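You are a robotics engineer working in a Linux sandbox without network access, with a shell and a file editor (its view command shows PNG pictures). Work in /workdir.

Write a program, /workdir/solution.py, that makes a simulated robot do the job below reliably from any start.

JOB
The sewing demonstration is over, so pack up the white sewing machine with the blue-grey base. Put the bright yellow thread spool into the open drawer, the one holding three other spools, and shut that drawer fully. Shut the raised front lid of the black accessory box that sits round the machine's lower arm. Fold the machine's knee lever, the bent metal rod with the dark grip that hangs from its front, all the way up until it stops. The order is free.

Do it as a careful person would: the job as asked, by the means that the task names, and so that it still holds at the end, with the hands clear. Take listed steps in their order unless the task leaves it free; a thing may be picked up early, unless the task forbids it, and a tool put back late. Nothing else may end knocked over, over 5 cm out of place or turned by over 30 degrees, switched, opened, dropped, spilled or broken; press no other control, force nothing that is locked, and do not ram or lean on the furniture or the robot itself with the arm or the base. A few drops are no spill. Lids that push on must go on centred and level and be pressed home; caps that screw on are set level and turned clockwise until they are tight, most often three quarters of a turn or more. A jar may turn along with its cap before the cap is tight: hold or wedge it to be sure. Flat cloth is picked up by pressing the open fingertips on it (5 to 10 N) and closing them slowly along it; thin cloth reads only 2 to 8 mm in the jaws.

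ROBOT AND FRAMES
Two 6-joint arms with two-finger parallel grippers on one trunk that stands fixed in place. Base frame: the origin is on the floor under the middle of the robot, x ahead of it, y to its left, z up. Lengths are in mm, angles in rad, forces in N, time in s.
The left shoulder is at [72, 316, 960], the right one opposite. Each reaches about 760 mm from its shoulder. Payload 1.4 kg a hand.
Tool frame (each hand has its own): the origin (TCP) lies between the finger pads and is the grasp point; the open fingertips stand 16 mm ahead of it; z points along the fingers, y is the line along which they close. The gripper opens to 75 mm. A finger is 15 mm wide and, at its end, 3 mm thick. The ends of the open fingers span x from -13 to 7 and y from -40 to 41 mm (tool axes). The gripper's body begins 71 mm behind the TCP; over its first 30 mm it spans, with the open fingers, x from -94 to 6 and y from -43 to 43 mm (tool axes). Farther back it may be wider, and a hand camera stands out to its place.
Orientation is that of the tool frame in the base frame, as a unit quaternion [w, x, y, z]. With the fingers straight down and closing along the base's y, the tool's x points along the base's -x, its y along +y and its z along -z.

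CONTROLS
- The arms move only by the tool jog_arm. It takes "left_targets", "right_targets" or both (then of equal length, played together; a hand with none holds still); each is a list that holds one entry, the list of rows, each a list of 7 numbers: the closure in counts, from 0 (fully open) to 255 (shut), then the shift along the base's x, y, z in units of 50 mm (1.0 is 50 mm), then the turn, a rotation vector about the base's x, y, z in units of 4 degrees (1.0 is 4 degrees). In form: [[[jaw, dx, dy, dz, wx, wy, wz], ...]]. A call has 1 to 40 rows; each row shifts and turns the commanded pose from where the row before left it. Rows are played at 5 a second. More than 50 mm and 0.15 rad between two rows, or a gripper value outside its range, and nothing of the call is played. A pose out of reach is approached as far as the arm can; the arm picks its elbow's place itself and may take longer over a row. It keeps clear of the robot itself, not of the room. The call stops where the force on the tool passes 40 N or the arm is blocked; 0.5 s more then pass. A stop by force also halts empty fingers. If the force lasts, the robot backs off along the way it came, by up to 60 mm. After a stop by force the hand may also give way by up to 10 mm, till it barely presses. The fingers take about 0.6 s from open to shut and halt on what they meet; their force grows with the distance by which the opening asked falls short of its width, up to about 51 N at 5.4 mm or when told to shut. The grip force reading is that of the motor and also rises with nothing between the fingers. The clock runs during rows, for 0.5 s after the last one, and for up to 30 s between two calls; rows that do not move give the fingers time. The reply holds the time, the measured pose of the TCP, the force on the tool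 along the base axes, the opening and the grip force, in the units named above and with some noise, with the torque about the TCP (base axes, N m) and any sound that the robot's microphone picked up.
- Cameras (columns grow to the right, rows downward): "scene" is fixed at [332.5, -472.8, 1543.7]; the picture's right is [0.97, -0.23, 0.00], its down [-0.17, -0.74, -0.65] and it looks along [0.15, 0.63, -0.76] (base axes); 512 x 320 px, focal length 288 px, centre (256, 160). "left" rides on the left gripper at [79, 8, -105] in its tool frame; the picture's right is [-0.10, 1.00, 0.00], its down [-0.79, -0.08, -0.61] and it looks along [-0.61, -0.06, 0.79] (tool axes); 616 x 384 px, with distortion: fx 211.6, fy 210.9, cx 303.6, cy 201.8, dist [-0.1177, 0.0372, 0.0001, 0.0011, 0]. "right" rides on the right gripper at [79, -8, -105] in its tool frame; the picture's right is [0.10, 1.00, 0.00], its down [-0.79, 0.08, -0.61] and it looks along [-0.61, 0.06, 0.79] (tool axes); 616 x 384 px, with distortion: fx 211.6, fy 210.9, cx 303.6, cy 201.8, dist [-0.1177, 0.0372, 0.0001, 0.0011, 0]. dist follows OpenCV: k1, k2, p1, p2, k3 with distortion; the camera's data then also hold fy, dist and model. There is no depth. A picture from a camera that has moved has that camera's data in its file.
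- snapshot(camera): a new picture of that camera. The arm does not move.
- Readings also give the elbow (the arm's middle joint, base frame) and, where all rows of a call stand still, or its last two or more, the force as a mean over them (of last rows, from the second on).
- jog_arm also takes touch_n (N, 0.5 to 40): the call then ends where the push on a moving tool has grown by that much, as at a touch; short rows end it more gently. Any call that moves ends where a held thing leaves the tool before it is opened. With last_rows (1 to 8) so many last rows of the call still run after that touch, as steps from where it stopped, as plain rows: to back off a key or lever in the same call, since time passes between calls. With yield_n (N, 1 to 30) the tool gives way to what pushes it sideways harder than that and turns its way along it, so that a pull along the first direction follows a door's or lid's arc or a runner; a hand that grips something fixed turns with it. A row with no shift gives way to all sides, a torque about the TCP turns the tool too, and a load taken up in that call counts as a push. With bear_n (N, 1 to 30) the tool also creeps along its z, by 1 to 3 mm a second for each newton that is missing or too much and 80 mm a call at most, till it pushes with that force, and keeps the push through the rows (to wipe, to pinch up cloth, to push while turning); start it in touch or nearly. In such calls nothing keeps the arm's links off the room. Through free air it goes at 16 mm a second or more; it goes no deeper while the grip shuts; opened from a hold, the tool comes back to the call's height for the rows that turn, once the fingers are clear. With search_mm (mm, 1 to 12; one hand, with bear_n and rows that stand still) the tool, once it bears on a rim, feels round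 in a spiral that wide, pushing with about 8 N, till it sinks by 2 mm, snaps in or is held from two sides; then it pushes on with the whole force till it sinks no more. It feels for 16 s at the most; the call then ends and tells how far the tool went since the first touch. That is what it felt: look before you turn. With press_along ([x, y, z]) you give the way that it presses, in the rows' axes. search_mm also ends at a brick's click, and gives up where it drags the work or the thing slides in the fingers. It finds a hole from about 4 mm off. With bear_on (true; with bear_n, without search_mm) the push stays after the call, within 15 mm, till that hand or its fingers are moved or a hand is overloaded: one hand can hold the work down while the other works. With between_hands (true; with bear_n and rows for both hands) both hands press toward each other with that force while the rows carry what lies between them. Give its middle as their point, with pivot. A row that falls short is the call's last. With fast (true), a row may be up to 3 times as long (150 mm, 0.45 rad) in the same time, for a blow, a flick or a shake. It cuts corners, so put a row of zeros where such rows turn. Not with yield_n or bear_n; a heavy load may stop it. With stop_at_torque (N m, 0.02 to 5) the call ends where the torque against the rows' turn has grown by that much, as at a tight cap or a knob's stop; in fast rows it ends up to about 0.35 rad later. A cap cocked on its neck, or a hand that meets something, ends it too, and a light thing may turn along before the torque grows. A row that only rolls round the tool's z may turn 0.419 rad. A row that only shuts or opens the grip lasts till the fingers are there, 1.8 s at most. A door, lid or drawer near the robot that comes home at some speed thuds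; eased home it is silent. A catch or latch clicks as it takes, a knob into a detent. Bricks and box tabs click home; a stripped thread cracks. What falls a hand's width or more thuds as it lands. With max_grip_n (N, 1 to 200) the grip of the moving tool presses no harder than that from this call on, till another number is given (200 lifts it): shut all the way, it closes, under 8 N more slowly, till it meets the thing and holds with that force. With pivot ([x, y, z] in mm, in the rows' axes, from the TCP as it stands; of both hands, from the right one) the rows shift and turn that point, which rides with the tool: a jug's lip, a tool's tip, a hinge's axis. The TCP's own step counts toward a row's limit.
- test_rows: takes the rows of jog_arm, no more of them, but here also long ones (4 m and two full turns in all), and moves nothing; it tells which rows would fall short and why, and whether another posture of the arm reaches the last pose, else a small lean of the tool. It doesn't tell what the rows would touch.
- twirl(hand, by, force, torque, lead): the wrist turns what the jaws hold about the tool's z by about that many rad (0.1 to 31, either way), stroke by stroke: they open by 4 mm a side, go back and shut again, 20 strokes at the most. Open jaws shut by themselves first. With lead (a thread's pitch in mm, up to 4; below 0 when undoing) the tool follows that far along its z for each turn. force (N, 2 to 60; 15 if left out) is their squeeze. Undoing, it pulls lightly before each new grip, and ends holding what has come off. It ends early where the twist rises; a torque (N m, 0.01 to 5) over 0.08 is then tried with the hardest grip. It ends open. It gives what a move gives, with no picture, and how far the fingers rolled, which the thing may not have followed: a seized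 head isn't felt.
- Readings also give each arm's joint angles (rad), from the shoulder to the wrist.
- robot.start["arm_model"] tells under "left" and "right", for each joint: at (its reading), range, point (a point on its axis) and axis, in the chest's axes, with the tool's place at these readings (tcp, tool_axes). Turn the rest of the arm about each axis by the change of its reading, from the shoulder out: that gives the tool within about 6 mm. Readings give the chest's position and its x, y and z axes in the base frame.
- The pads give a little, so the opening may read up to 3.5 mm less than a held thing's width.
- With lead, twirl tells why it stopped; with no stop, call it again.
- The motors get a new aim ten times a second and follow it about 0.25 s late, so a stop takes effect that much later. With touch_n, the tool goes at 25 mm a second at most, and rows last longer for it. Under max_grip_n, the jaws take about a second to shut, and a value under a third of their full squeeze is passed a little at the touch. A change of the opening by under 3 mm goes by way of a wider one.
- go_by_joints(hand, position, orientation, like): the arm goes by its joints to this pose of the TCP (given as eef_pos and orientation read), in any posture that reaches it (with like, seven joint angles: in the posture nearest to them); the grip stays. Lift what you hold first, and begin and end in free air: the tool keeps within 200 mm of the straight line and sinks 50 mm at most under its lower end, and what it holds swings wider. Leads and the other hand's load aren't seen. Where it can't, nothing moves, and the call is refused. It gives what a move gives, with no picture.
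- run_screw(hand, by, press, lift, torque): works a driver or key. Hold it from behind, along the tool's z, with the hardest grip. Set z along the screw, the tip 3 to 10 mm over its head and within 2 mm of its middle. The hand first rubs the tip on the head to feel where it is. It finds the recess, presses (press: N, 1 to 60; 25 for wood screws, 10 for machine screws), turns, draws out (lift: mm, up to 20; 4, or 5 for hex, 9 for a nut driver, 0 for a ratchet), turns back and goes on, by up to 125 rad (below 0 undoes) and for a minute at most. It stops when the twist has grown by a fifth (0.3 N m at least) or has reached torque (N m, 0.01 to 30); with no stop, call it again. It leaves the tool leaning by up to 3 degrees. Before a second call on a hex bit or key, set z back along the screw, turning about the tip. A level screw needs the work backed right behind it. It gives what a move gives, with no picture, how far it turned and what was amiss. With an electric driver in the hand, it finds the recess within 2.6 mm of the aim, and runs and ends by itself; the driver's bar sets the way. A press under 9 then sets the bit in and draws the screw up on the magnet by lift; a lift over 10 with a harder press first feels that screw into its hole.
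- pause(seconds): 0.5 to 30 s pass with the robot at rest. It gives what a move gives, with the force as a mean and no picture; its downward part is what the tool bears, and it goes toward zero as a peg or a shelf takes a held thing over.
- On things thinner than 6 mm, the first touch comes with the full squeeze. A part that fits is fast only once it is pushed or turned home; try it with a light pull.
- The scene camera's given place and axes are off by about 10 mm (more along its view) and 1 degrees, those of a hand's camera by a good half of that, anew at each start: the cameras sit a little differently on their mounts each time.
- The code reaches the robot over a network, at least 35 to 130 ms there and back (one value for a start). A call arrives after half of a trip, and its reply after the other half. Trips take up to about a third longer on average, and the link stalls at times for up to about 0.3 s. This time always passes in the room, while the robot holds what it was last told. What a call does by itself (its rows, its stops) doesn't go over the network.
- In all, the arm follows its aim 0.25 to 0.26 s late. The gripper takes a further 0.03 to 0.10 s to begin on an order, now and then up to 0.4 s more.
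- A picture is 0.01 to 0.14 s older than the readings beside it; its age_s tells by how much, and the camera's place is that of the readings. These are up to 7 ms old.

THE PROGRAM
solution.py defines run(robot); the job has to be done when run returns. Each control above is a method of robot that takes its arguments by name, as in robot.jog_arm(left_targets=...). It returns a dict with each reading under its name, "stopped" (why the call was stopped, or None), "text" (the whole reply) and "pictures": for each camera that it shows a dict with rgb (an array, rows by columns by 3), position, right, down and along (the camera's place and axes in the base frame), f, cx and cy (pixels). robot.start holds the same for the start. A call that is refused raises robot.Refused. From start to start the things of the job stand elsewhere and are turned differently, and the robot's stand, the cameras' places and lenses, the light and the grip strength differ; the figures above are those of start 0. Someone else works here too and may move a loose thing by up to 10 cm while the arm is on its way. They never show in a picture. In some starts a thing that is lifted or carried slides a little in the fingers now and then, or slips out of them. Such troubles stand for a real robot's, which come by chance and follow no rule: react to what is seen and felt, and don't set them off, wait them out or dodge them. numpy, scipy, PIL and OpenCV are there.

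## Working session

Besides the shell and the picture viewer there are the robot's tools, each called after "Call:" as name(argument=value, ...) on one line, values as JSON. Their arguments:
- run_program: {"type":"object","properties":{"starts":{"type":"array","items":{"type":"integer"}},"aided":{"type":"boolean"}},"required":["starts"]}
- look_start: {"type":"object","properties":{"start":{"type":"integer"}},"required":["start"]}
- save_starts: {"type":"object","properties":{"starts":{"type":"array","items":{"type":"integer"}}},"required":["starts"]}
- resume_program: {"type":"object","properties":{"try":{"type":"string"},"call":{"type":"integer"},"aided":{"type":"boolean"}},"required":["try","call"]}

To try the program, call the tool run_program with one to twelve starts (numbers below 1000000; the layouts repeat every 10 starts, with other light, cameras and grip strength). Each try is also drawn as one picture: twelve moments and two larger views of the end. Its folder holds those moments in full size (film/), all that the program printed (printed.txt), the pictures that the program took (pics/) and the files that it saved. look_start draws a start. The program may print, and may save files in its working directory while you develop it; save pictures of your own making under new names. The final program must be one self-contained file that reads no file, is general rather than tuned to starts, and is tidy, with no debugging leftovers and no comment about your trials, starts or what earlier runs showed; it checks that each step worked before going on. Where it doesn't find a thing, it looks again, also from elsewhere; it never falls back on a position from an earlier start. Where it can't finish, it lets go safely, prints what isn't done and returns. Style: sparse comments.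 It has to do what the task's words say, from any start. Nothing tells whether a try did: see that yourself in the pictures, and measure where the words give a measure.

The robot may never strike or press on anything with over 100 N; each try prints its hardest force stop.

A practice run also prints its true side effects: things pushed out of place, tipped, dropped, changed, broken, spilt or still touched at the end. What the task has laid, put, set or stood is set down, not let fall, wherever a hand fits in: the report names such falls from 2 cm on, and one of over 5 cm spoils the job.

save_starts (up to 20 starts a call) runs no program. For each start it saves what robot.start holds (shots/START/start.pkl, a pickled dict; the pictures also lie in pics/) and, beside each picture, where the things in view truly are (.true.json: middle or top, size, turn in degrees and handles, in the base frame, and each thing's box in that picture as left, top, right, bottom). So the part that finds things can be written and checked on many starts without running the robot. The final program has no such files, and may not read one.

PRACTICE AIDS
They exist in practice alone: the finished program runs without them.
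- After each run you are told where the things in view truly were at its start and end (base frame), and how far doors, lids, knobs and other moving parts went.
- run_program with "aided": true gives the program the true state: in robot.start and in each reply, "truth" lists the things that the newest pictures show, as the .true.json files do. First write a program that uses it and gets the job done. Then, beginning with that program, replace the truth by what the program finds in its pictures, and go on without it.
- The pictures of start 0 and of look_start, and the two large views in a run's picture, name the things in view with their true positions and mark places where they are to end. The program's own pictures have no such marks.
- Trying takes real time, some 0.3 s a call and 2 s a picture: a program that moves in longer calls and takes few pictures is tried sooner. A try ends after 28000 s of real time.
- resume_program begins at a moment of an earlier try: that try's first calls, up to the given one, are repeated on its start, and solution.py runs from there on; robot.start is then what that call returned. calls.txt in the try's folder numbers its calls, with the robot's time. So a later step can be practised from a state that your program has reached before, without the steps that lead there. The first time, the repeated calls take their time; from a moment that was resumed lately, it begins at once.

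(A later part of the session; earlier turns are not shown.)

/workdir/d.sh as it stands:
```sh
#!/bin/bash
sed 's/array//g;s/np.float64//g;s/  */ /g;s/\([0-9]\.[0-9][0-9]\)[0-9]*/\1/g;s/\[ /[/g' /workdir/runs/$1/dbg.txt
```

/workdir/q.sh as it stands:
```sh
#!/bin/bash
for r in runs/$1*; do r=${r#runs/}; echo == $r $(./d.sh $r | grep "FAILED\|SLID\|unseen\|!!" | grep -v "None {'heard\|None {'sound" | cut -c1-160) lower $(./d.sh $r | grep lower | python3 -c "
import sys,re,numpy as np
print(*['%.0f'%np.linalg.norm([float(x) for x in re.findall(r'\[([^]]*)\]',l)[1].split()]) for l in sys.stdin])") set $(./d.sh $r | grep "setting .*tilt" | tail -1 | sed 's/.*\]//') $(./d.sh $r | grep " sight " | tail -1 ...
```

Call:
run_program(starts=[321,322,324,325,320])

```text
start 321: the program ran to its end; ended at 444 s after 218 calls; force stops 0; side effects: none; picture: runs/020_start321/film.png
truly, at the start (base frame, mm): thread spool middle [743.0, 10.0, 833.0], turned 0.0 degrees; notions drawer middle [716.0, -219.0, 665.0], slid to 150.0 (shut 0.0, open 270.0); accessory box front lid middle [777.0, -199.0, 875.0], turned to 100.0 degrees (shut 0.0, open 100.0); folding knee lever arm middle [751.0, -422.0, 851.0], turned to -0.0 degrees (shut 0.0, open 80.0); knee lever middle [606.0, -422.0, 657.0], turned to -0.0 degrees (shut 0.0, open 12.0); pencil middle [620.0, -230.0, 638.0], turned -87.0 degrees; blind stitch box middle [784.0, 355.0, 912.0], turned -90.0 degrees; button thread spool middle [710.0, -262.0, 656.0], turned -90.0 degrees; tape measure middle [670.0, -130.0, 667.0], turned -80.0 degrees; blind stitch box lid middle [784.0, 355.0, 917.0], turned -90.0 degrees; button thread spool middle [700.0, -210.0, 656.0], turned -90.0 degrees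; buttonhole kit box lid middle [782.0, 387.0, 864.0], turned -90.0 degrees; buttonhole kit box middle [782.0, 387.0, 859.0], turned -90.0 degrees; button thread spool middle [720.0, -314.0, 656.0], turned -90.0 degrees; stitch width slider middle [804.0, -309.0, 1033.0], slid to 0.0 (shut 0.0, open 62.0)
truly, at the end (base frame, mm): thread spool middle [903.0, -190.0, 659.0], turned 54.0 degrees; notions drawer top [870.0, -219.0, 634.0], turned -90.0 degrees; notions drawer middle [866.0, -219.0, 665.0], slid to -0.0 (shut 0.0, open 270.0); accessory box front lid middle [805.0, -199.0, 863.0], turned to -0.0 degrees (shut 0.0, open 100.0); folding knee lever arm middle [788.0, -422.0, 893.0], turned to 79.9 degrees (shut 0.0, open 80.0); knee lever middle [571.0, -423.0, 1001.0], turned to -0.0 degrees (shut 0.0, open 12.0)
truly, parts that move: notions drawer slides from 0 (shut) to 270 (open) mm: 150 at the start, -0 to 250.9 on the way, -0 at the end; accessory box front lid turns from 0 (shut) to 100 (open) degrees: 100 at the start, -0 to 100 on the way, -0 at the end; folding knee lever arm turns from 0 (shut) to 80 (open) degrees: -0 at the start, -0 to 80 on the way, 79.9 at the end; knee lever turns from 0 (shut) to 12 (open) degrees: -0 at the start, -0 to -0 on the way, -0 at the end; stitch width slider slides from 0 (shut) to 62 (open) mm: 0 at the start, 0 to 0 on the way, 0 at the end; stitch length lever turns from 0 (shut) to 56 (open) degrees: 0 at the start, 0 to 0.1 on the way, 0.1 at the end; hand wheel turns from 0 (shut) to 360 (open) degrees: 0 at the start, 0 to 0 on the way, 0 at the end; clutch knob turns from 0 (shut) to 60 (open) degrees: 0 at the start, 0 to 0 on the way, 0 at the end

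start 322: the program ran to its end; ended at 499 s after 247 calls; force stops 0; side effects: none; picture: runs/020_start322/film.png
truly, at the start (base frame, mm): thread spool middle [699.0, 173.0, 833.0], turned 154.0 degrees; notions drawer top [670.0, 31.0, 634.0], turned -90.0 degrees; notions drawer middle [666.0, 31.0, 665.0], slid to 150.0 (shut 0.0, open 270.0); accessory box front lid middle [727.0, 51.0, 875.0], turned to 100.0 degrees (shut 0.0, open 100.0); folding knee lever arm middle [701.0, -172.0, 851.0], turned to -0.0 degrees (shut 0.0, open 80.0); knee lever middle [556.0, -172.0, 657.0], turned to -0.0 degrees (shut 0.0, open 12.0); leather strap middle [580.0, -565.0, 801.0], turned -86.0 degrees; repair ticket middle [734.0, -385.0, 801.0], its own corners [[682.0, -353.0, 800.0], [687.0, -423.0, 800.0], [787.0, -416.0, 800.0], [782.0, -346.0, 800.0]], 100% lying open; tape measure middle [620.0, 120.0, 667.0], turned -80.0 degrees; leather strap middle [575.0, -625.0, 801.0], turned -95.0 degrees; leather offcut middle [795.0, 215.0, 812.0], turned -90.0 degrees; leather patch middle [796.0, 213.0, 809.0], turned -90.0 degrees; leather tab middle [560.0, -685.0, 801.0], turned -83.0 degrees; button thread spool middle [670.0, -64.0, 656.0], turned -90.0 degrees; button thread spool middle [650.0, 40.0, 656.0], turned -90.0 degrees; safety glasses middle [825.0, 374.0, 818.0], turned 173.0 degrees
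truly, at the end (base frame, mm): notions drawer middle [816.0, 31.0, 665.0], slid to -0.0 (shut 0.0, open 270.0); accessory box front lid middle [753.0, 51.0, 863.0], turned to -0.0 degrees (shut 0.0, open 100.0); folding knee lever arm middle [734.0, -172.0, 893.0], turned to 80.0 degrees (shut 0.0, open 80.0); knee lever middle [518.0, -171.0, 1001.0], turned to -0.0 degrees (shut 0.0, open 12.0)
truly, parts that move: notions drawer slides from 0 (shut) to 270 (open) mm: 150 at the start, -0 to 251.7 on the way, -0 at the end; accessory box front lid turns from 0 (shut) to 100 (open) degrees: 100 at the start, -0 to 100 on the way, -0 at the end; folding knee lever arm turns from 0 (shut) to 80 (open) degrees: -0 at the start, -0 to 80 on the way, 80 at the end; knee lever turns from 0 (shut) to 12 (open) degrees: -0 at the start, -0 to -0 on the way, -0 at the end; hand wheel turns from 0 (shut) to 360 (open) degrees: 0 at the start, 0 to 0 on the way, 0 at the end; thread tension dial turns from 0 (shut) to 180 (open) degrees: 90 at the start, 90 to 90 on the way, 90 at the end; needle bar slides from -2 (shut) to 28 (open) mm: 0.1 at the start, 0.1 to 0.1 on the way, 0.1 at the end; presser foot slides from 0 (shut) to 12 (open) mm: -0 at the start, -0 to -0 on the way, -0 at the end

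start 324: the program ran to its end; ended at 482 s after 241 calls; force stops 0; side effects: none; picture: runs/020_start324/film.png
truly, at the start (base frame, mm): thread spool middle [556.0, 130.0, 833.0], turned 55.0 degrees; notions drawer top [593.0, 71.0, 634.0], turned -45.0 degrees; notions drawer middle [590.0, 68.0, 665.0], slid to 150.0 (shut 0.0, open 270.0); accessory box front lid middle [619.0, 126.0, 875.0], turned to 100.0 degrees (shut 0.0, open 100.0); folding knee lever arm middle [758.0, -51.0, 851.0], turned to -0.0 degrees (shut 0.0, open 80.0); safety glasses middle [460.0, 423.0, 818.0], turned -142.0 degrees; blind stitch box middle [233.0, 523.0, 912.0], turned -45.0 degrees; leather offcut middle [552.0, 290.0, 812.0], turned -45.0 degrees; lamp holder middle [387.0, 518.0, 850.0], turned -45.0 degrees; blind stitch box lid middle [233.0, 523.0, 917.0], turned -45.0 degrees; leather patch middle [554.0, 289.0, 809.0], turned -45.0 degrees; buttonhole kit box lid middle [209.0, 544.0, 864.0], turned -45.0 degrees; wrench socket middle [495.0, 503.0, 824.0], turned -45.0 degrees; wrench socket middle [506.0, 515.0, 824.0], turned -45.0 degrees; wrench socket middle [532.0, 512.0, 824.0], turned -45.0 degrees; wrench socket middle [518.0, 527.0, 824.0], turned -45.0 degrees
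truly, at the end (base frame, mm): thread spool middle [705.0, 216.0, 659.0], turned 95.0 degrees; notions drawer middle [696.0, 175.0, 665.0], slid to -0.0 (shut 0.0, open 270.0); accessory box front lid middle [638.0, 146.0, 863.0], turned to -0.0 degrees (shut 0.0, open 100.0); folding knee lever arm middle [782.0, -25.0, 893.0], turned to 80.0 degrees (shut 0.0, open 80.0); blind stitch box lid middle [233.0, 523.0, 917.0], turned -45.0 degrees; blind stitch box middle [233.0, 523.0, 912.0], turned -45.0 degrees; buttonhole kit box lid middle [209.0, 544.0, 864.0], turned -45.0 degrees; buttonhole kit box middle [209.0, 544.0, 859.0], turned -45.0 degrees; needle bar middle [355.0, 655.0, 942.0], slid to 0.1 (shut -2.0, open 27.0); lamp holder middle [387.0, 518.0, 850.0], turned -45.0 degrees; safety glasses middle [460.0, 423.0, 818.0], turned -142.0 degrees; needle bar middle [227.0, 791.0, 942.0], slid to 0.1 (shut -2.0, open 27.0); sealed foot pack middle [441.0, 679.0, 891.0], turned -45.0 degrees; divided tub middle [74.0, 711.0, 872.0], turned -45.0 degrees; hemmer foot middle [259.0, 757.0, 875.0], turned -45.0 degrees; clamp lamp shade middle [510.0, 344.0, 1264.0], turned to 0.0 degrees (shut -30.0, open 30.0)
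truly, parts that move: notions drawer slides from 0 (shut) to 270 (open) mm: 150 at the start, -0 to 258 on the way, -0 at the end; accessory box front lid turns from 0 (shut) to 100 (open) degrees: 100 at the start, -0 to 100 on the way, -0 at the end; folding knee lever arm turns from 0 (shut) to 80 (open) degrees: -0 at the start, -0 to 80 on the way, 80 at the end; knee lever turns from 0 (shut) to 12 (open) degrees: -0 at the start, -0 to -0 on the way, -0 at the end; clamp lamp shade turns from -30 (shut) to 30 (open) degrees: 0 at the start, 0 to 0 on the way, 0 at the end; stitch width slider slides from 0 (shut) to 62 (open) mm: 0 at the start, 0 to 0 on the way, 0 at the end; needle bar slides from -2 (shut) to 28 (open) mm: 0.1 at the start, 0.1 to 0.1 on the way, 0.1 at the end; presser foot slides from 0 (shut) to 12 (open) mm: -0 at the start, -0 to -0 on the way, -0 at the end

start 325: the program ran to its end; ended at 496 s after 246 calls; force stops 0; side effects: none; picture: runs/020_start325/film.png
truly, at the start (base frame, mm): thread spool middle [753.0, 12.0, 833.0], turned -90.0 degrees; notions drawer top [720.0, -219.0, 634.0], turned -90.0 degrees; notions drawer middle [716.0, -219.0, 665.0], slid to 150.0 (shut 0.0, open 270.0); accessory box front lid middle [777.0, -199.0, 875.0], turned to 100.0 degrees (shut 0.0, open 100.0); folding knee lever arm middle [751.0, -422.0, 851.0], turned to -0.0 degrees (shut 0.0, open 80.0); knee lever middle [606.0, -422.0, 657.0], turned to -0.0 degrees (shut 0.0, open 12.0); pencil middle [620.0, -230.0, 638.0], turned -87.0 degrees; button thread spool middle [710.0, -262.0, 656.0], turned -90.0 degrees; tape measure middle [670.0, -130.0, 667.0], turned -80.0 degrees; button thread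 spool middle [700.0, -210.0, 656.0], turned -90.0 degrees; blind stitch box middle [784.0, 355.0, 912.0], turned -90.0 degrees; blind stitch box lid middle [784.0, 355.0, 917.0], turned -90.0 degrees; buttonhole kit box lid middle [782.0, 387.0, 864.0], turned -90.0 degrees; button thread spool middle [720.0, -314.0, 656.0], turned -90.0 degrees; buttonhole kit box middle [782.0, 387.0, 859.0], turned -90.0 degrees; stitch width slider middle [804.0, -309.0, 1033.0], slid to 0.0 (shut 0.0, open 62.0)
truly, at the end (base frame, mm): thread spool middle [909.0, -197.0, 659.0], turned -66.0 degrees; notions drawer top [870.0, -219.0, 634.0], turned -90.0 degrees; notions drawer middle [866.0, -219.0, 665.0], slid to -0.0 (shut 0.0, open 270.0); accessory box front lid middle [805.0, -198.0, 863.0], turned to -0.0 degrees (shut 0.0, open 100.0); folding knee lever arm middle [787.0, -422.0, 893.0], turned to 80.0 degrees (shut 0.0, open 80.0); knee lever middle [571.0, -422.0, 1001.0], turned to -0.0 degrees (shut 0.0, open 12.0)
truly, parts that move: notions drawer slides from 0 (shut) to 270 (open) mm: 150 at the start, -0 to 254.4 on the way, -0 at the end; accessory box front lid turns from 0 (shut) to 100 (open) degrees: 100 at the start, -0 to 100 on the way, -0 at the end; folding knee lever arm turns from 0 (shut) to 80 (open) degrees: -0 at the start, -0 to 80 on the way, 80 at the end; knee lever turns from 0 (shut) to 12 (open) degrees: -0 at the start, -0 to -0 on the way, -0 at the end; stitch width slider slides from 0 (shut) to 62 (open) mm: 0 at the start, 0 to 0 on the way, 0 at the end; stitch length lever turns from 0 (shut) to 56 (open) degrees: 0 at the start, 0 to 0.1 on the way, 0.1 at the end; hand wheel turns from 0 (shut) to 360 (open) degrees: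 0 at the start, 0 to 0 on the way, 0 at the end; clutch knob turns from 0 (shut) to 60 (open) degrees: 0 at the start, 0 to 0 on the way, 0 at the end

start 320: the program ran to its end; ended at 451 s after 235 calls; force stops 0; side effects: none; picture: runs/020_start320/film.png
truly, at the start (base frame, mm): thread spool middle [436.0, 347.0, 833.0], turned 179.0 degrees; notions drawer top [523.0, 213.0, 634.0], turned -45.0 degrees; notions drawer middle [520.0, 210.0, 665.0], slid to 150.0 (shut 0.0, open 270.0); accessory box front lid middle [548.0, 268.0, 875.0], turned to 100.0 degrees (shut 0.0, open 100.0); folding knee lever arm middle [688.0, 91.0, 851.0], turned to -0.0 degrees (shut 0.0, open 80.0); blind stitch box lid middle [162.0, 664.0, 917.0], turned -45.0 degrees; buttonhole kit box lid middle [138.0, 685.0, 864.0], turned -45.0 degrees; lamp holder middle [317.0, 659.0, 850.0], turned -45.0 degrees; safety glasses middle [389.0, 565.0, 818.0], turned -142.0 degrees; needle bar middle [284.0, 796.0, 942.0], slid to 0.1 (shut -2.0, open 27.0); wrench socket middle [438.0, 631.0, 824.0], turned -45.0 degrees; wrench socket middle [452.0, 616.0, 824.0], turned -45.0 degrees; wrench socket middle [450.0, 642.0, 824.0], turned -45.0 degrees; leather offcut middle [481.0, 431.0, 812.0], turned -45.0 degrees; wrench socket middle [464.0, 628.0, 824.0], turned -45.0 degrees; wrench socket middle [476.0, 640.0, 824.0], turned -45.0 degrees
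truly, at the end (base frame, mm): notions drawer middle [626.0, 316.0, 665.0], slid to -0.0 (shut 0.0, open 270.0); accessory box front lid middle [567.0, 288.0, 863.0], turned to -0.0 degrees (shut 0.0, open 100.0); folding knee lever arm middle [711.0, 117.0, 893.0], turned to 80.0 degrees (shut 0.0, open 80.0); thread take-up lever middle [546.0, 333.0, 1061.0], slid to 0.1 (shut -2.0, open 30.0); thread tension dial middle [551.0, 386.0, 1045.0], turned to 90.0 degrees (shut 0.0, open 180.0); clamp lamp shade middle [439.0, 486.0, 1264.0], turned to 0.0 degrees (shut -30.0, open 30.0); needle bar middle [582.0, 354.0, 953.0], slid to 0.1 (shut -2.0, open 28.0); leather offcut middle [481.0, 432.0, 812.0], turned -45.0 degrees; leather patch middle [483.0, 431.0, 809.0], turned -45.0 degrees; presser foot middle [589.0, 362.0, 918.0], slid to -0.0 (shut 0.0, open 12.0); presser foot lever middle [617.0, 389.0, 975.0], turned to -0.0 degrees (shut 0.0, open 75.0); safety glasses middle [389.0, 565.0, 818.0], turned -142.0 degrees; blind stitch box lid middle [162.0, 664.0, 917.0], turned -45.0 degrees; bobbin cover lid middle [618.0, 318.0, 889.0], turned to -0.0 degrees (shut 0.0, open 110.0); stitch width slider middle [645.0, 210.0, 1033.0], slid to 0.0 (shut 0.0, open 62.0); lamp holder middle [317.0, 659.0, 850.0], turned -45.0 degrees
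truly, parts that move: notions drawer slides from 0 (shut) to 270 (open) mm: 150 at the start, -0 to 262.6 on the way, -0 at the end; accessory box front lid turns from 0 (shut) to 100 (open) degrees: 100 at the start, 0 to 100 on the way, -0 at the end; folding knee lever arm turns from 0 (shut) to 80 (open) degrees: -0 at the start, -0 to 80 on the way, 80 at the end; needle bar slides from -2 (shut) to 27 (open) mm: 0.1 at the start, 0.1 to 0.1 on the way, 0.1 at the end; clamp lamp shade turns from -30 (shut) to 30 (open) degrees: 0 at the start, 0 to 0 on the way, 0 at the end; thread tension dial turns from 0 (shut) to 180 (open) degrees: 90 at the start, 90 to 90 on the way, 90 at the end; presser foot slides from 0 (shut) to 12 (open) mm: -0 at the start, -0 to -0 on the way, -0 at the end; stitch width slider slides from 0 (shut) to 62 (open) mm: 0 at the start, 0 to 0 on the way, 0 at the end
```

```bash
cd /workdir; ls; cat mk.sh; wc -l src/*.py; grep -n '#DEV' src/*.py | head -60
```

```text
d.sh
dev
mk.sh
pics
q.sh
runs
s.sh
shots
solution.py
src
start0
tab.py
v
#!/bin/bash
cd /workdir; cat src/?_*.py "$@" dev/logger.py > solution.py
  307 src/a_geom.py
  397 src/b_vision.py
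  420 src/c_arm.py
  482 src/d_job.py
 1606 total
src/b_vision.py:346:    picture.misfit = best and best.cost  #DEV
src/b_vision.py:357:    picture.misfit = best and best.cost  #DEV
src/b_vision.py:369:    dbg("drawer shift", shifts[np.argmax(scores)], max(scores), np.max(np.array(scores)[abs(shifts - shifts[np.argmax(scores)]) > 12]))  #DEV
src/b_vision.py:379:    dbg("lid tones", len(points), np.percentile(picture.read(picture.rgb, picture.project(points)).max(-1), [10, 50, 90]))  #DEV
src/b_vision.py:395:    dbg("lever angle", best, scores.max(), scores[abs(angles - best) > 6].max())  #DEV
src/c_arm.py:417:            dbg("press", "%.1f/%.0f/%.0f" % (depths[-1] - depths[0], push, ahead))  #DEV
src/d_job.py:34:            dbg("found", rig.room.spool[:3, 3], rig.room.spool[:3, 2], picture.misfit)  #DEV
src/d_job.py:49:    dbg("sight", seen[:3, 3], seen[:3, 2], picture.misfit)  #DEV
src/d_job.py:62:        dbg("hold unseen", picture.misfit, arm.opening)  #DEV
src/d_job.py:66:    dbg("hold", between(np.eye(4), seen @ np.linalg.inv(arm.load))[[1, 3, 5]] * [57, 1, 1], arm.opening, picture.misfit, np.linalg.norm(now - before, axis=1).mean(), "SLID" * int(slid))  #DEV
src/d_job.py:92:    dbg("grasp", hand, best, value)  #DEV
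src/d_job.py:121:    dbg("setting", hand, best, value - bonus(best[:2]), "tilt", np.degrees(np.arccos((tools(best[None])[0, -1] @ load)[2, 2])))  #DEV
src/d_job.py:184:        dbg("lower", tool[:3, 3], rig.tool(hand)[:3, 3] - tool[:3, 3], arm.force, arm.opening)  #DEV
src/d_job.py:196:    dbg("left at", room.spool[:3, 3])  #DEV
src/d_job.py:242:    dbg("hand", hand, options)  #DEV
src/d_job.py:291:        dbg("pull", lead, lag, rig.arms[hand].force)  #DEV
src/d_job.py:329:    dbg("drawer gap", shut - reach(rig, hand, X))  #DEV
src/d_job.py:356:    lid_looks_raised(rig.look(hand))  #DEV
src/d_job.py:361:    dbg("lid gap", gap)  #DEV
src/d_job.py:414:    dbg("rod", arm.opening)  #DEV
src/d_job.py:454:    dbg("STEP", name)  #DEV
src/d_job.py:459:            dbg("FAILED", error)  #DEV
```

```bash
cd /workdir; ./q.sh 020 1 2>&1 | tail -80
```

```text
== 020_start320 lower 1 3 1 1 1 1 1 0 1 1 2 set 13.23 tilt 5.08 sight [-54. -12.3 660.7] [0. 0. 1.] -4.71
1.1/-0/9 2.0/0/9 3.2/-0/9 4.2/0/9 4.4/0/10 6.7/-0/8 6.9/0/9 8.0/-0/9 9.5/0/8 10.4/0/9 11.2/0/9 12.0/-0/9 12.7/0/9 13.6/-0/9 14.7/0/9 15.2/1/10 15.3/1/11 15.3/2/12 15.3/2/13 15.3/2/14 15.6/3/14 15.6/3/15 15.7/4/16 15.8/5/17 15.8/5/18 drawer gap -2.84 2.1/1/6 2.8/2/7 3.3/2/9 3.6/2/10 3.9/3/12 3.7/3/14 4.3/3/16 4.2/4/18 4.4/4/19 4.3/4/22 4.6/5/23 lid gap 0.81 lever angle 1.0 0.28 0.06 3.2/1/21 6.2/1/22 9.3/1/23 11.7/1/25 14.6/1/26 15.3/1/29 15.5/2/33 lever angle 80.0 0.25 0.10
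== 020_start321 lower 1 6 1 4 1 1 0 1 1 1 1 set 11.70 tilt 1.72 sight [-68.6 28.5 659.1] [0. 0. 1.] -1.00
0.2/0/5 2.0/-0/5 2.2/1/5 3.8/2/5 5.4/2/4 5.4/-0/5 7.4/-0/4 9.4/1/3 9.4/-0/4 10.3/-0/4 11.2/-0/4 11.7/1/5 12.3/9/5 12.3/10/6 drawer gap -1.72 1.9/0/12 2.1/0/13 3.3/1/14 5.4/2/14 5.5/2/16 5.5/2/18 5.7/2/20 5.8/2/22 6.2/2/23 lid gap 2.61 lever angle 0.5 0.39 0.10 1.4/1/3 1.7/4/7 1.7/2/11 2.0/6/14 lever angle 80.25 0.33 0.10
== 020_start322 lower 1 2 1 4 1 1 2 1 1 3 1 set 13.29 tilt 3.91 sight [-58.9 25.1 658.9] [0. 0. 1.] -1.60
0.6/3/6 2.0/4/5 2.6/3/6 3.7/3/6 5.2/3/5 5.8/4/6 7.4/2/5 7.6/2/6 8.7/3/6 9.7/4/6 9.8/6/7 10.0/11/7 drawer gap 1.20 0.3/1/10 0.2/0/12 3.4/1/11 3.4/1/13 3.4/1/15 3.6/1/16 3.7/0/18 4.2/2/20 4.4/2/22 3.7/2/24 lid gap 0.41 lever angle 0.5 0.40 0.13 0.4/-0/10 0.7/-3/14 0.9/2/17 lever angle 80.5 0.33 0.12
== 020_start324 76 hold [-0.6 -1.4 -3.1] 30.9 1.36 5.03 SLID lower 1 4 4 1 1 0 1 4 1 2 1 set 13.79 tilt 1.19 sight [-76.9 23.3 658.8] [0. 0. 1.] -0.28
0.9/0/6 1.0/1/7 3.7/2/5 3.9/-0/6 4.9/0/6 5.9/1/6 7.1/2/6 7.5/1/7 8.6/0/7 9.6/1/6 9.8/1/7 11.2/3/7 11.2/5/8 11.4/9/9 drawer gap 1.11 2.1/1/11 3.4/1/12 4.4/2/13 4.8/2/14 6.3/2/15 6.3/2/17 6.5/2/19 6.5/3/21 6.9/3/22 7.0/3/24 lid gap 1.23 lever angle 0.25 0.38 0.12 3.6/2/7 6.6/2/8 6.8/3/12 7.0/4/16 lever angle 80.0 0.37 0.11
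== 020_start325 lower 3 1 1 1 1 4 1 2 1 0 4 set 13.81 tilt 1.24 sight [-66.2 21.3 660.5] [0. 0. 1.] -4.16
0.1/1/5 2.3/-1/4 2.6/0/5 3.9/2/4 4.6/2/5 6.2/2/4 7.0/1/4 8.5/1/4 9.0/2/4 9.5/1/5 10.9/2/4 11.0/2/5 11.1/8/6 11.2/12/7 drawer gap -0.63 2.1/-0/12 4.7/0/11 5.1/1/13 7.2/1/13 7.3/1/15 7.4/1/17 7.4/1/19 7.6/2/21 7.7/2/23 7.8/2/24 lid gap -0.16 lever angle 0.5 0.36 0.11 2.3/2/2 2.7/-0/6 2.9/4/10 3.2/4/13 3.4/5/17 lever angle 80.25 0.34 0.10
```

```bash
cd /workdir; cat src/?_*.py | grep -v '#DEV' > solution.py; python3 -m py_compile solution.py && echo OK; grep -n 'dbg\|misfit\|open(\|truth' solution.py; wc solution.py; sed -n 1,420p solution.py
```

```text
OK
591:            best = least_squares(lambda z: np.r_[self.misfit(z), z], self.rough, max_nfev=15)
594:    def misfit(self, z):
624:            return strength - 0.5 * (z ** 2).sum(1) - 0.1 * (self.misfit(z) ** 2).sum(1)
 1584  9093 74289 solution.py
"""Pack up the sewing machine: stow the spool, shut drawer and lid, fold the knee lever.

Planning is done in the bench frame (x into the bench, y to its left, z up, origin under
the middle of the open drawer). Edges of the bench and of the fingers in the pictures give
that frame, the arms' joint errors and the cameras' mounts.
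"""
from contextlib import suppress
from functools import partial
from itertools import combinations, product

import cv2
import numpy as np
from scipy.optimize import least_squares
from scipy.spatial.transform import Rotation

X, Y, Z = np.eye(3)
HANDS = ("left", "right")
POSE_WEIGHTS = np.array([100, 100, 100, 1, 1, 1])     # turn and shift, both as mm


class Failed(Exception):
    """A step did not work."""


# ---------------------------------------------------------------- poses (4 x 4 matrices)

def turn(vector):
    vector = np.asarray(vector, float)
    matrices = Rotation.from_rotvec(vector.reshape(-1, 3)).as_matrix()
    return matrices.reshape(vector.shape + (3,))


def about(axis, angle):
    return turn(np.asarray(angle, float)[..., None] * axis)


def pose(rotation=np.eye(3), place=np.zeros(3)):
    place = np.asarray(place, float)
    out = np.zeros(np.broadcast_shapes(rotation.shape[:-2], place.shape[:-1]) + (4, 4))
    out[..., :3, :3], out[..., :3, 3], out[..., 3, 3] = rotation, place, 1
    return out


def carry(frame, points):
    return points @ np.swapaxes(frame[..., :3, :3], -1, -2) + frame[..., None, :3, 3]


def nudge(frame, step):
    return frame @ pose(turn(step[..., :3]), step[..., 3:])


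def between(first, second):
    change = np.linalg.inv(first) @ second
    return np.r_[Rotation.from_matrix(change[:3, :3]).as_rotvec(), change[:3, 3]]


def attitude(heading, lean, roll=0):
    """Tool axes from degrees: fingers lean from straight down toward the heading."""
    return (about(Z, np.radians(heading)) @ about(Y, np.radians(180 - np.asarray(lean)))
            @ about(Z, np.radians(roll)))


def backed(tools, distances):
    """Tool poses drawn back along their fingers by each of the distances."""
    return tools[..., None, :, :] @ pose(place=-np.outer(distances, Z))


def moved(frame, way, distances):
    return pose(place=np.multiply.outer(distances, way)) @ frame


def unit(vectors):
    return vectors / np.maximum(np.linalg.norm(vectors, axis=-1, keepdims=True), 1e-9)


def grid(*axes):
    return np.array(list(product(*axes)), float).T


def along(corners, spacing):
    """Points on a polyline."""
    corners = np.asarray(corners, float)
    parts = [np.linspace(a, b, int(np.linalg.norm(b - a) / spacing) + 1, endpoint=False)
             for a, b in zip(corners, corners[1:])]
    return np.vstack(parts + [corners[-1:]])


def slopes(function, steps):
    """Jacobian at zero by forward differences."""
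    base = function(np.zeros(len(steps)))
    return np.stack([(function(row) - base) / row.sum() for row in np.diag(steps)], -1)


def search(score, low, high, rng, count=300, rounds=6):
    """Evolutionary search for the parameters with the best score."""
    low, high = np.asarray(low, float), np.asarray(high, float)
    crowd = rng.uniform(low, high, (3 * count, len(low)))
    values = score(crowd)
    for _ in range(rounds):
        order = np.argsort(-values)[:max(count // 10, 8)]
        crowd, values = crowd[order], values[order]
        a, b, c = (rng.choice(crowd, count) for _ in range(3))
        fresh = a + rng.uniform(0, 0.8, (count, 1)) * (b - c)
        fresh += rng.normal(size=fresh.shape) * (high - low) * rng.uniform(0, 0.3, (count, 1)) ** 2
        fresh = np.clip(fresh, low, high)
        crowd, values = np.vstack([crowd, fresh]), np.r_[values, score(fresh)]
    return crowd[values.argmax()], values.max()


# ---------------------------------------------------------------- the bench

TABLE_TOP, MAT_TOP, DRAWER_FLOOR = 800, 808, 634
DRAWER_FACE, DRAWER_RIM = -146, 752
DRAWER_OUT, DRAWER_ROOMY, DRAWER_SHUT = -120, -105, 150     # from where it is found
LID_HINGE, LID_SPAN, LID_RAISED, LID_TOP = np.array([65, 0, 858]), (-60, 100), 100, 865
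LEVER_PIVOT, LEVER_FOLDED, ROD_RADIUS, GRIP_RADIUS = np.array([73, -203, 851]), 80, 4.5, 11
LEVER_BENDS = np.array([(0, 0, 0), (-110, 0, 0), (-145, 0, -5), (-179, 0, -29),
                        (-192, 0, -89), (-192, 0, -212), (-192, 0, -294)])     # the last stretch is the grip
SPOOL_PROFILE = [(17.5, -25), (14.9, 25)]
SPOOL = np.array([(r * np.cos(a), r * np.sin(a), z) for r, z in SPOOL_PROFILE
                  for a in np.linspace(0, 2 * np.pi, 20, endpoint=False)])
THREAD = np.vstack([SPOOL[:20] + share * (SPOOL[20:] - SPOOL[:20]) for share in np.linspace(0.05, 0.95, 9)])

# Boxes: x from, x to, y from, y to, z from, z to.
MAT = (1, 289, -348, 252, TABLE_TOP, MAT_TOP)
MAT_FRINGE = (-2, 8, -348, 252, TABLE_TOP, 817)
MACHINE_BASE = (63, 230, -255, 97, MAT_TOP, 828)
TABLE = (-19, 600, -1500, 318, 775, TABLE_TOP)
FURNITURE = [
    MAT,
    TABLE,
    (-560, -19, -1500, -305, 776, TABLE_TOP),   # side table
    (-520, -19, -1500, -335, 0, 776),
    (4, 600, -1500, 271, 752, 775),             # apron
    (4, 600, 172, 271, 0, 752),
    (4, 600, -1500, -172, 600, 752),
    (35, 600, 318, 385, 770, 798),              # ledge
    (-47, 600, 410, 2000, 795, 830),            # left table
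    (-15, 600, 440, 2000, 0, 795),
]
MACHINE = [
    MACHINE_BASE,
    (105, 185, -125, 95, 828, 889),             # lower arm
    (85, 205, -237, -125, 828, 890),            # pillar
    (92, 200, -232, -125, 890, 1010),
    (92, 200, -262, 85, 1010, 1095),            # upper arm
    (100, 190, 0, 85, 970, 1010),               # head
    (125, 165, 40, 75, 889, 970),               # needle
    (76, 100, -172, -78, 1015, 1110),           # stitch controls
]
SPOOL_ZONE = (-5, 63, -348, 252, MAT_TOP, 860)
ACCESSORY_BOX = (66, 215, -62, 104, 828, 860)
LID_PEGS = [(38, 100, y - 4, y + 4, 858, 895) for y in (-37, 40, 87)]       # all that they sweep
CLUTTER = [
    (85, 360, 300, 415, 798, 842),              # glasses, sockets
    (-6, 134, 478, 1000, 830, 940),             # cartons
    (140, 600, 430, 2000, 830, 880),
    (215, 600, 480, 2000, 830, 1120),           # old machines
    (40, 400, 170, 355, 1140, 1500),            # lamps
    (190, 400, -160, 30, 1150, 1500),
    (180, 400, -560, -370, TABLE_TOP, 1500),
    (400, 600, -1500, 2000, TABLE_TOP, 2000),   # shelves
]
DRAWER_FRONT = [(DRAWER_FACE, -128, -169, 169, 622, DRAWER_RIM), (-168, -146, -42, 42, 708, 742)]
DRAWER_TRAY = [(-128, 220, 147, 158, 622, 721), (-128, 220, -158, -147, 622, 721),
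               (-128, -117, -147, 147, 622, 721), (-128, 220, -147, 147, 622, DRAWER_FLOOR)]
DRAWER_CONTENTS = [(-72, -28, 50, 128, 634, 701), (-108, -95, -93, 75, 634, 641),
                   (-37, -3, -8, 26, 634, 678), (-26, 6, -59, -27, 634, 678),
                   (-16, 16, -111, -79, 634, 678)]

# Edges: from, to, way to the brighter side, side that they are seen from.
FIXED_EDGES = [
    ((1, -340, 800.4), (1, 245, 800.4), -X, Z),
    ((8, 252, 800), (282, 252, 800), Y, Y), ((8, 253, 807), (282, 253, 807), Y, -Y),
    ((8, -348, 800), (282, -348, 800), -Y, -Y), ((8, -348, 806), (282, -348, 806), -Y, Y),
    ((289, -340, 807), (289, 245, 807), X, Z),
    ((-19, -295, 775), (-19, 310, 775), Z, -X),
    ((-15, 318, 800), (30, 318, 800), -Y, Z),
    ((-19, 318, 778), (-19, 318, 798), -Y, -Y),
    ((-400, -306, 798), (-30, -306, 798), -Y, Z),
    ((3, 271, 450), (3, 271, 760), -Y, -Y),
    ((67, -55, 827.5), (67, 75, 827.5), -Z, -X),
    ((67, -59, 832), (67, -59, 854), -Y, Y),
]
DRAWER_EDGES = [
    ((-128.5, -162, 752), (-128.5, 162, 752), -X, Z),
    ((-146, -162, 628), (-146, 162, 628), Z, -X),
    ((-146, 168, 632), (-146, 168, 745), -Y, -Y), ((-146, -167, 632), (-146, -167, 745), Y, Y),
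    ((-120, 157, 721), (-10, 157, 721), -Y, -Y), ((-120, -157, 721), (-10, -157, 721), Y, Y),
]


def slid(boxes, shift):
    return [(b[0] + shift, b[1] + shift, *b[2:]) for b in boxes]


def lever_points(angle, points=LEVER_BENDS):
    return LEVER_PIVOT + np.asarray(points) @ about(Y, np.radians(angle)).T


def lid_points(angles, radii, lifts):
    """Points at a radius from the lid's hinge, lifted off its plane."""
    local = np.stack(np.broadcast_arrays(radii, 0, lifts), -1)
    return LID_HINGE + (about(Y, -np.radians(angles)) @ local[..., None])[..., 0]


def box_distance(points, boxes):
    """Signed distance from each point to the nearest box."""
    x, y, z = np.moveaxis(points, -1, 0).astype(np.float32, order="C")
    nearest = np.full(x.shape, np.inf, np.float32)
    for x0, x1, y0, y1, z0, z1 in np.float32(boxes):
        a, b, c = np.maximum(x0 - x, x - x1), np.maximum(y0 - y, y - y1), np.maximum(z0 - z, z - z1)
        outside = np.sqrt(np.maximum(a, 0) ** 2 + np.maximum(b, 0) ** 2 + np.maximum(c, 0) ** 2)
        nearest = np.minimum(nearest, outside + np.minimum(np.maximum(np.maximum(a, b), c), 0))
    return nearest


def hidden(points, eye, boxes):
    boxes = np.asarray(boxes, float)
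    ray = (eye - points + 1e-6)[:, None]
    low = (boxes[:, 0::2] + 2.5 - points[:, None]) / ray
    high = (boxes[:, 1::2] - 2.5 - points[:, None]) / ray
    enter, leave = np.minimum(low, high).max(-1), np.maximum(low, high).min(-1)
    return ((enter < leave) & (leave > 0) & (enter < 1)).any(1)


def edge_marks(edges, eye, shift=0):
    """Rows of a point on an edge, one beside it on the edge and one on the bright side."""
    marks = []
    for start, end, bright, facing in edges:
        points = along([start, end], 9) + shift * X
        points = points[unit(eye - points) @ facing > 0.05]
        marks.append(np.stack([points, points + unit(np.subtract(end, start)), points + bright], 1))
    return np.vstack(marks)


# ---------------------------------------------------------------- the arms' build

FULL_OPENING, FINGERTIP = 75, 16
SHOULDER, UPPER_ARM, FOREARM = np.array([20, 0, 41]), 264 * Z, np.array([245, 0, 60])
WRIST, WRIST_TO_TCP = -74 * Z, np.array([44, 0, 166.3])
SAG = np.radians([0, 0.05, 0.07, 0.3, 0, 0])    # per N m
TRUNK = [(-200, 135, -420, 420, 820, 925), (-200, 168, -420, 420, 780, 855),
         (-200, 110, -110, 110, 0, 820), (-200, 40, -60, 60, 925, 2000)]
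PALM, PALM_RADII = np.array([(-40, 0, -65), (-5, 0, -15)]), np.array([80, 50])

# Hull of one shut finger, and the outline of the open right hand that its camera sees.
FINGER = np.vstack([
    along([(7, 24, -70), (7, 23, -51), (7, 7, -12), (7, 2, 16), (-7, 2, 16), (-46, 9, -31),
           (-64, 20, -50), (-94, 24, -55), (-94, 24, -70), (7, 24, -70)], 9),
    along([(7, 23, -51), (-94, 24, -55), (-94, 0, -55)], 14)])
FINGER_OUTLINE = [
    [(-47.6, -39.9, -26.7), (-7.4, -37.1, 13.2), (6.6, -37.4, 15.6)],
    [(6.6, -39.6, 15.6), (6.6, -44.5, -12.2), (6.5, -60.1, -49.6), (4.2, -62, -68.9),
     (-25.2, -62.5, -68.5)],
    [(7.3, -24.8, -64), (7, -2.3, -63.9), (6.3, -2.6, -72.1)],
    [(-25.1, 61.1, -62.4), (8, 60.9, -62.6), (8, 60.6, -54.4), (7.3, 44, -12.3), (7.5, 39, 15.6)],
    [(7.4, 37.4, 15.6), (-6, 37.1, 14.1), (-43.1, 36.7, -41.2)],
]


def finger_points(opening):
    one = FINGER + opening / 2 * Y
    return [one, one * [1, -1, 1]]


def body_points():
    ring = np.array([(6, 43, 0), (-94, 43, 0), (-94, -43, 0), (6, -43, 0), (6, 43, 0)])
    palm = along([(6, 0, -64), (-94, 0, -64)], 14)
    return np.vstack([palm] + [along(ring + z * Z, 22)[1:] for z in (-71, -86, -101)])


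def forward(q):
    """Tool pose and the places of shoulder, elbow and both wrist joints, from the arm's foot."""
    a, b, c, d, e, f = np.moveaxis(q, -1, 0)
    swing = about(Z, a)
    hand = swing @ about(Y, b + c + d - np.pi)
    links = [swing @ SHOULDER, swing @ about(Y, b) @ UPPER_ARM,
             swing @ about(Y, b + c - np.pi / 2) @ FOREARM, hand @ WRIST]
    joints = np.cumsum(np.stack(links, -2), -2)
    axes = hand @ about(X, np.pi / 2 - e) @ about(Z, -f) * [-1, 1, -1]
    return pose(axes, joints[..., 3, :] + axes @ WRIST_TO_TCP), joints


def inverse(tool):
    """Joint angles for tool poses, and the reach that is left over (below 0: too far)."""
    wrist = tool[..., :3, 3] - tool[..., :3, :3] @ WRIST_TO_TCP
    a = np.arctan2(wrist[..., 1], wrist[..., 0])
    m = about(Z, -a) @ tool[..., :3, :3] * [-1, 1, -1]
    pitch = np.arctan2(m[..., 0, 2], m[..., 2, 2])
    out = np.hypot(wrist[..., 0], wrist[..., 1]) - SHOULDER[0] - WRIST[2] * np.sin(pitch)
    up = wrist[..., 2] - SHOULDER[2] - WRIST[2] * np.cos(pitch)
    upper, fore = UPPER_ARM[2], np.linalg.norm(FOREARM)
    cosine = (out ** 2 + up ** 2 - upper ** 2 - fore ** 2) / (2 * upper * fore)
    bend = np.arccos(np.clip(cosine, -1, 0.992))
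    b = np.arctan2(out, up) - np.arctan2(fore * np.sin(bend), upper + fore * np.cos(bend))
    c = bend + np.arctan2(FOREARM[2], FOREARM[0])
    e = np.pi / 2 + np.arcsin(np.clip(m[..., 1, 2], -1, 1))
    f = -np.arctan2(m[..., 1, 0], m[..., 1, 1])
    return np.stack([a, b, c, pitch + np.pi - b - c, e, f], -1), upper + fore - np.hypot(out, up)


def sag(q):
    tool, joints = forward(q)
    out = np.vstack([joints[:3], tool[:3, 3]]) @ about(Z, q[0])[:, 0]
    weights = np.array([0, 12, 14, 5])
    return SAG * np.r_[0, [weights[i:] @ (out[i:] - out[i]) / 1000 for i in range(3)], 0, 0]

# ---------------------------------------------------------------- pictures

GOOD_SHARE = 0.5


class Picture:
    def __init__(self, name, data, joints=None, opening=FULL_OPENING):
        self.name, self.joints, self.opening = name, joints, opening
        self.rgb = np.asarray(data["rgb"], np.float32)
        self.focal = np.array([data["f"], data.get("fy", data["f"])])
        self.centre = np.array([data["cx"], data["cy"]])
        self.lens = np.asarray(data.get("dist", np.zeros(5)), float)
        self.open = np.ones(self.rgb.shape[:2], np.float32)
        self.pose, self.share = np.eye(4), 0
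        self.tone = np.sqrt(self.rgb[..., 0] + 20)
        self.gradients = {}

    def project(self, points, camera=None):
        camera = self.pose if camera is None else camera
        local = (points - camera[:3, 3]) @ camera[:3, :3]
        flat = np.clip(local[..., :2] / np.maximum(local[..., 2:], 1e-3), -5, 5)
        square = (flat ** 2).sum(-1, keepdims=True)
        k1, k2, p1, p2, k3 = self.lens
        gain = 1 + square * (k1 + square * (k2 + square * k3)) + 2 * (flat @ [p2, p1])[..., None]
        return (flat * gain + square * [p2, p1]) * self.focal + self.centre

    @staticmethod
    def read(image, pixels):
        pixels = np.clip(pixels, -9, 9999).astype(np.float32)
        values = cv2.remap(image, pixels.reshape(-1, pixels.shape[-2], 2), None, cv2.INTER_LINEAR)
        return values.reshape(pixels.shape[:-1] + image.shape[2:])

    def shows(self, points, boxes):
        return ((self.read(self.open, self.project(points)) > 0.99)
                & ~hidden(points, self.pose[:3, 3], boxes))

    def normals(self, marks, camera=None):
        at, beside, bright = np.moveaxis(self.project(marks, camera), -2, 0)
        normals = unit((beside - at)[..., ::-1] * [1, -1])
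        return normals * np.sign((normals * (bright - at)).sum(-1, keepdims=True))

    def contrast(self, pixels, normals, blur=0.8):
        """How clearly the picture brightens along the normals, from -1 to 1."""
        if blur not in self.gradients:
            down, right = np.gradient(cv2.GaussianBlur(self.tone, (0, 0), blur))
            self.gradients[blur] = np.dstack([right, down]) * np.float32(blur + 0.7)
        gradient = self.read(self.gradients[blur], pixels)
        size = np.linalg.norm(gradient, axis=-1) + 1e-6
        return ((gradient * normals).sum(-1) / size) ** 3 * size / (size + 0.8)

    def cover(self, points, camera):
        outline = cv2.convexHull(np.int32(np.clip(self.project(points, camera), -2000, 2000)))
        cv2.fillConvexPoly(self.open, outline, 0)
        cv2.polylines(self.open, [outline], True, 0, 5)

    def colours(self, blur):
        return np.moveaxis(cv2.GaussianBlur(self.rgb, (0, 0), blur) + 3, -1, 0)

    def materials(self):
        red, green, blue = self.colours(1.2)
        return {"mat": (green > 1.2 * red) & (green > 1.1 * blue) & (green < 150),
                "wood": (red > 1.25 * blue) & (green > 0.7 * red) & (red > 0.95 * green) & (red > 70),
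                "white": (red < 1.2 * blue) & (blue < 1.25 * red) & (green > 115),
                "black": (red < 45) & (green < 45) & (green < 1.2 * red)}


def fit_edges(pixels_of, normals, contrast, rng):
    """Six camera parameters (unit prior) that lay model edges on the picture's edges.

    Returns them with their covariance and the share of the edge points found.
    """
    base, motion = pixels_of(np.zeros(6)), slopes(pixels_of, [0.05] * 6)
    across = np.einsum("na,nak->nk", normals, motion)
    stiffness = across.T @ across / len(across)
    crowd = np.zeros((1, 6))
    for spread, blur in ((60, 5.0), (5, 3.0), (3, 2.0), (1.5, 1.2)):
        shape = np.linalg.cholesky(np.linalg.inv(0.7 * np.eye(6) + stiffness / spread ** 2))
        crowd = np.vstack([crowd, rng.choice(crowd, 2500) + rng.normal(size=(2500, 6)) @ shape.T])
        pixels = base + np.einsum("nak,hk->hna", motion, crowd, optimize=True)
        score = contrast(pixels, normals, blur).mean(1) - 0.003 * (crowd ** 2).sum(1)
        crowd = crowd[np.argsort(-score)[:40]]
    best = crowd[0]
    for reach in (5, 4, 3, 2, 2, 2):
        steps = np.linspace(-reach, reach, 41)
        profile = contrast(pixels_of(best)[:, None] + steps[:, None] * normals[:, None],
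                           normals[:, None], 0.8)
        peak = (profile * np.exp(-0.5 * (steps / reach) ** 2)).argmax(1)
        strength = profile[np.arange(len(peak)), peak]
        crest = np.maximum(profile - 0.7 * strength[:, None], 1e-9)
        crest *= abs(steps - steps[peak, None]) < 2
        offset = crest @ steps / crest.sum(1)
        weight = np.clip(strength - 0.2, 0, 1) / (1 + (offset / (0.35 * reach)) ** 2) ** 2
        information = (across.T * weight) @ across + np.eye(6)
        best = best + np.linalg.solve(information, across.T @ (weight * offset) - best)
    return best, np.linalg.inv(information), np.mean((strength > 0.25) & (abs(offset) < 1))


def colour_model():
    """Points of the bench with the material that shows there, and their weight."""
    def fill(box, spacing):
        return grid(*[np.linspace(low, high, int((high - low) / spacing) + 3)[1:-1]
                      for low, high in zip(box[0::2], box[1::2])]).T

    mat = np.vstack([along([(200, -335, 806), (12, -335, 806), (12, 240, 806), (45, 240, 806),
                            (45, -290, 806), (120, -290, 806)], 25),
                     fill((200, 289, 110, 252, 800, 808), 45)])
    wood = np.vstack([along([(180, -362, 800), (-12, -362, 800), (-12, 270, 800), (280, 270, 800)], 30),
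                      along([(-20, 154, 715), (-137, 154, 735), (-137, -154, 735), (-20, -154, 715)], 25),
                      along([(-40, -320, 800), (-300, -320, 800)], 50)])
    white = np.vstack([fill(box, 70) for box in MACHINE[1:6]])
    return {"mat": (mat, 0.45), "wood": (wood, 0.3), "white": (white, 0.2),
            "black": (fill((62, 80, -62, 104, 835, 865), 20), 0.05)}
```

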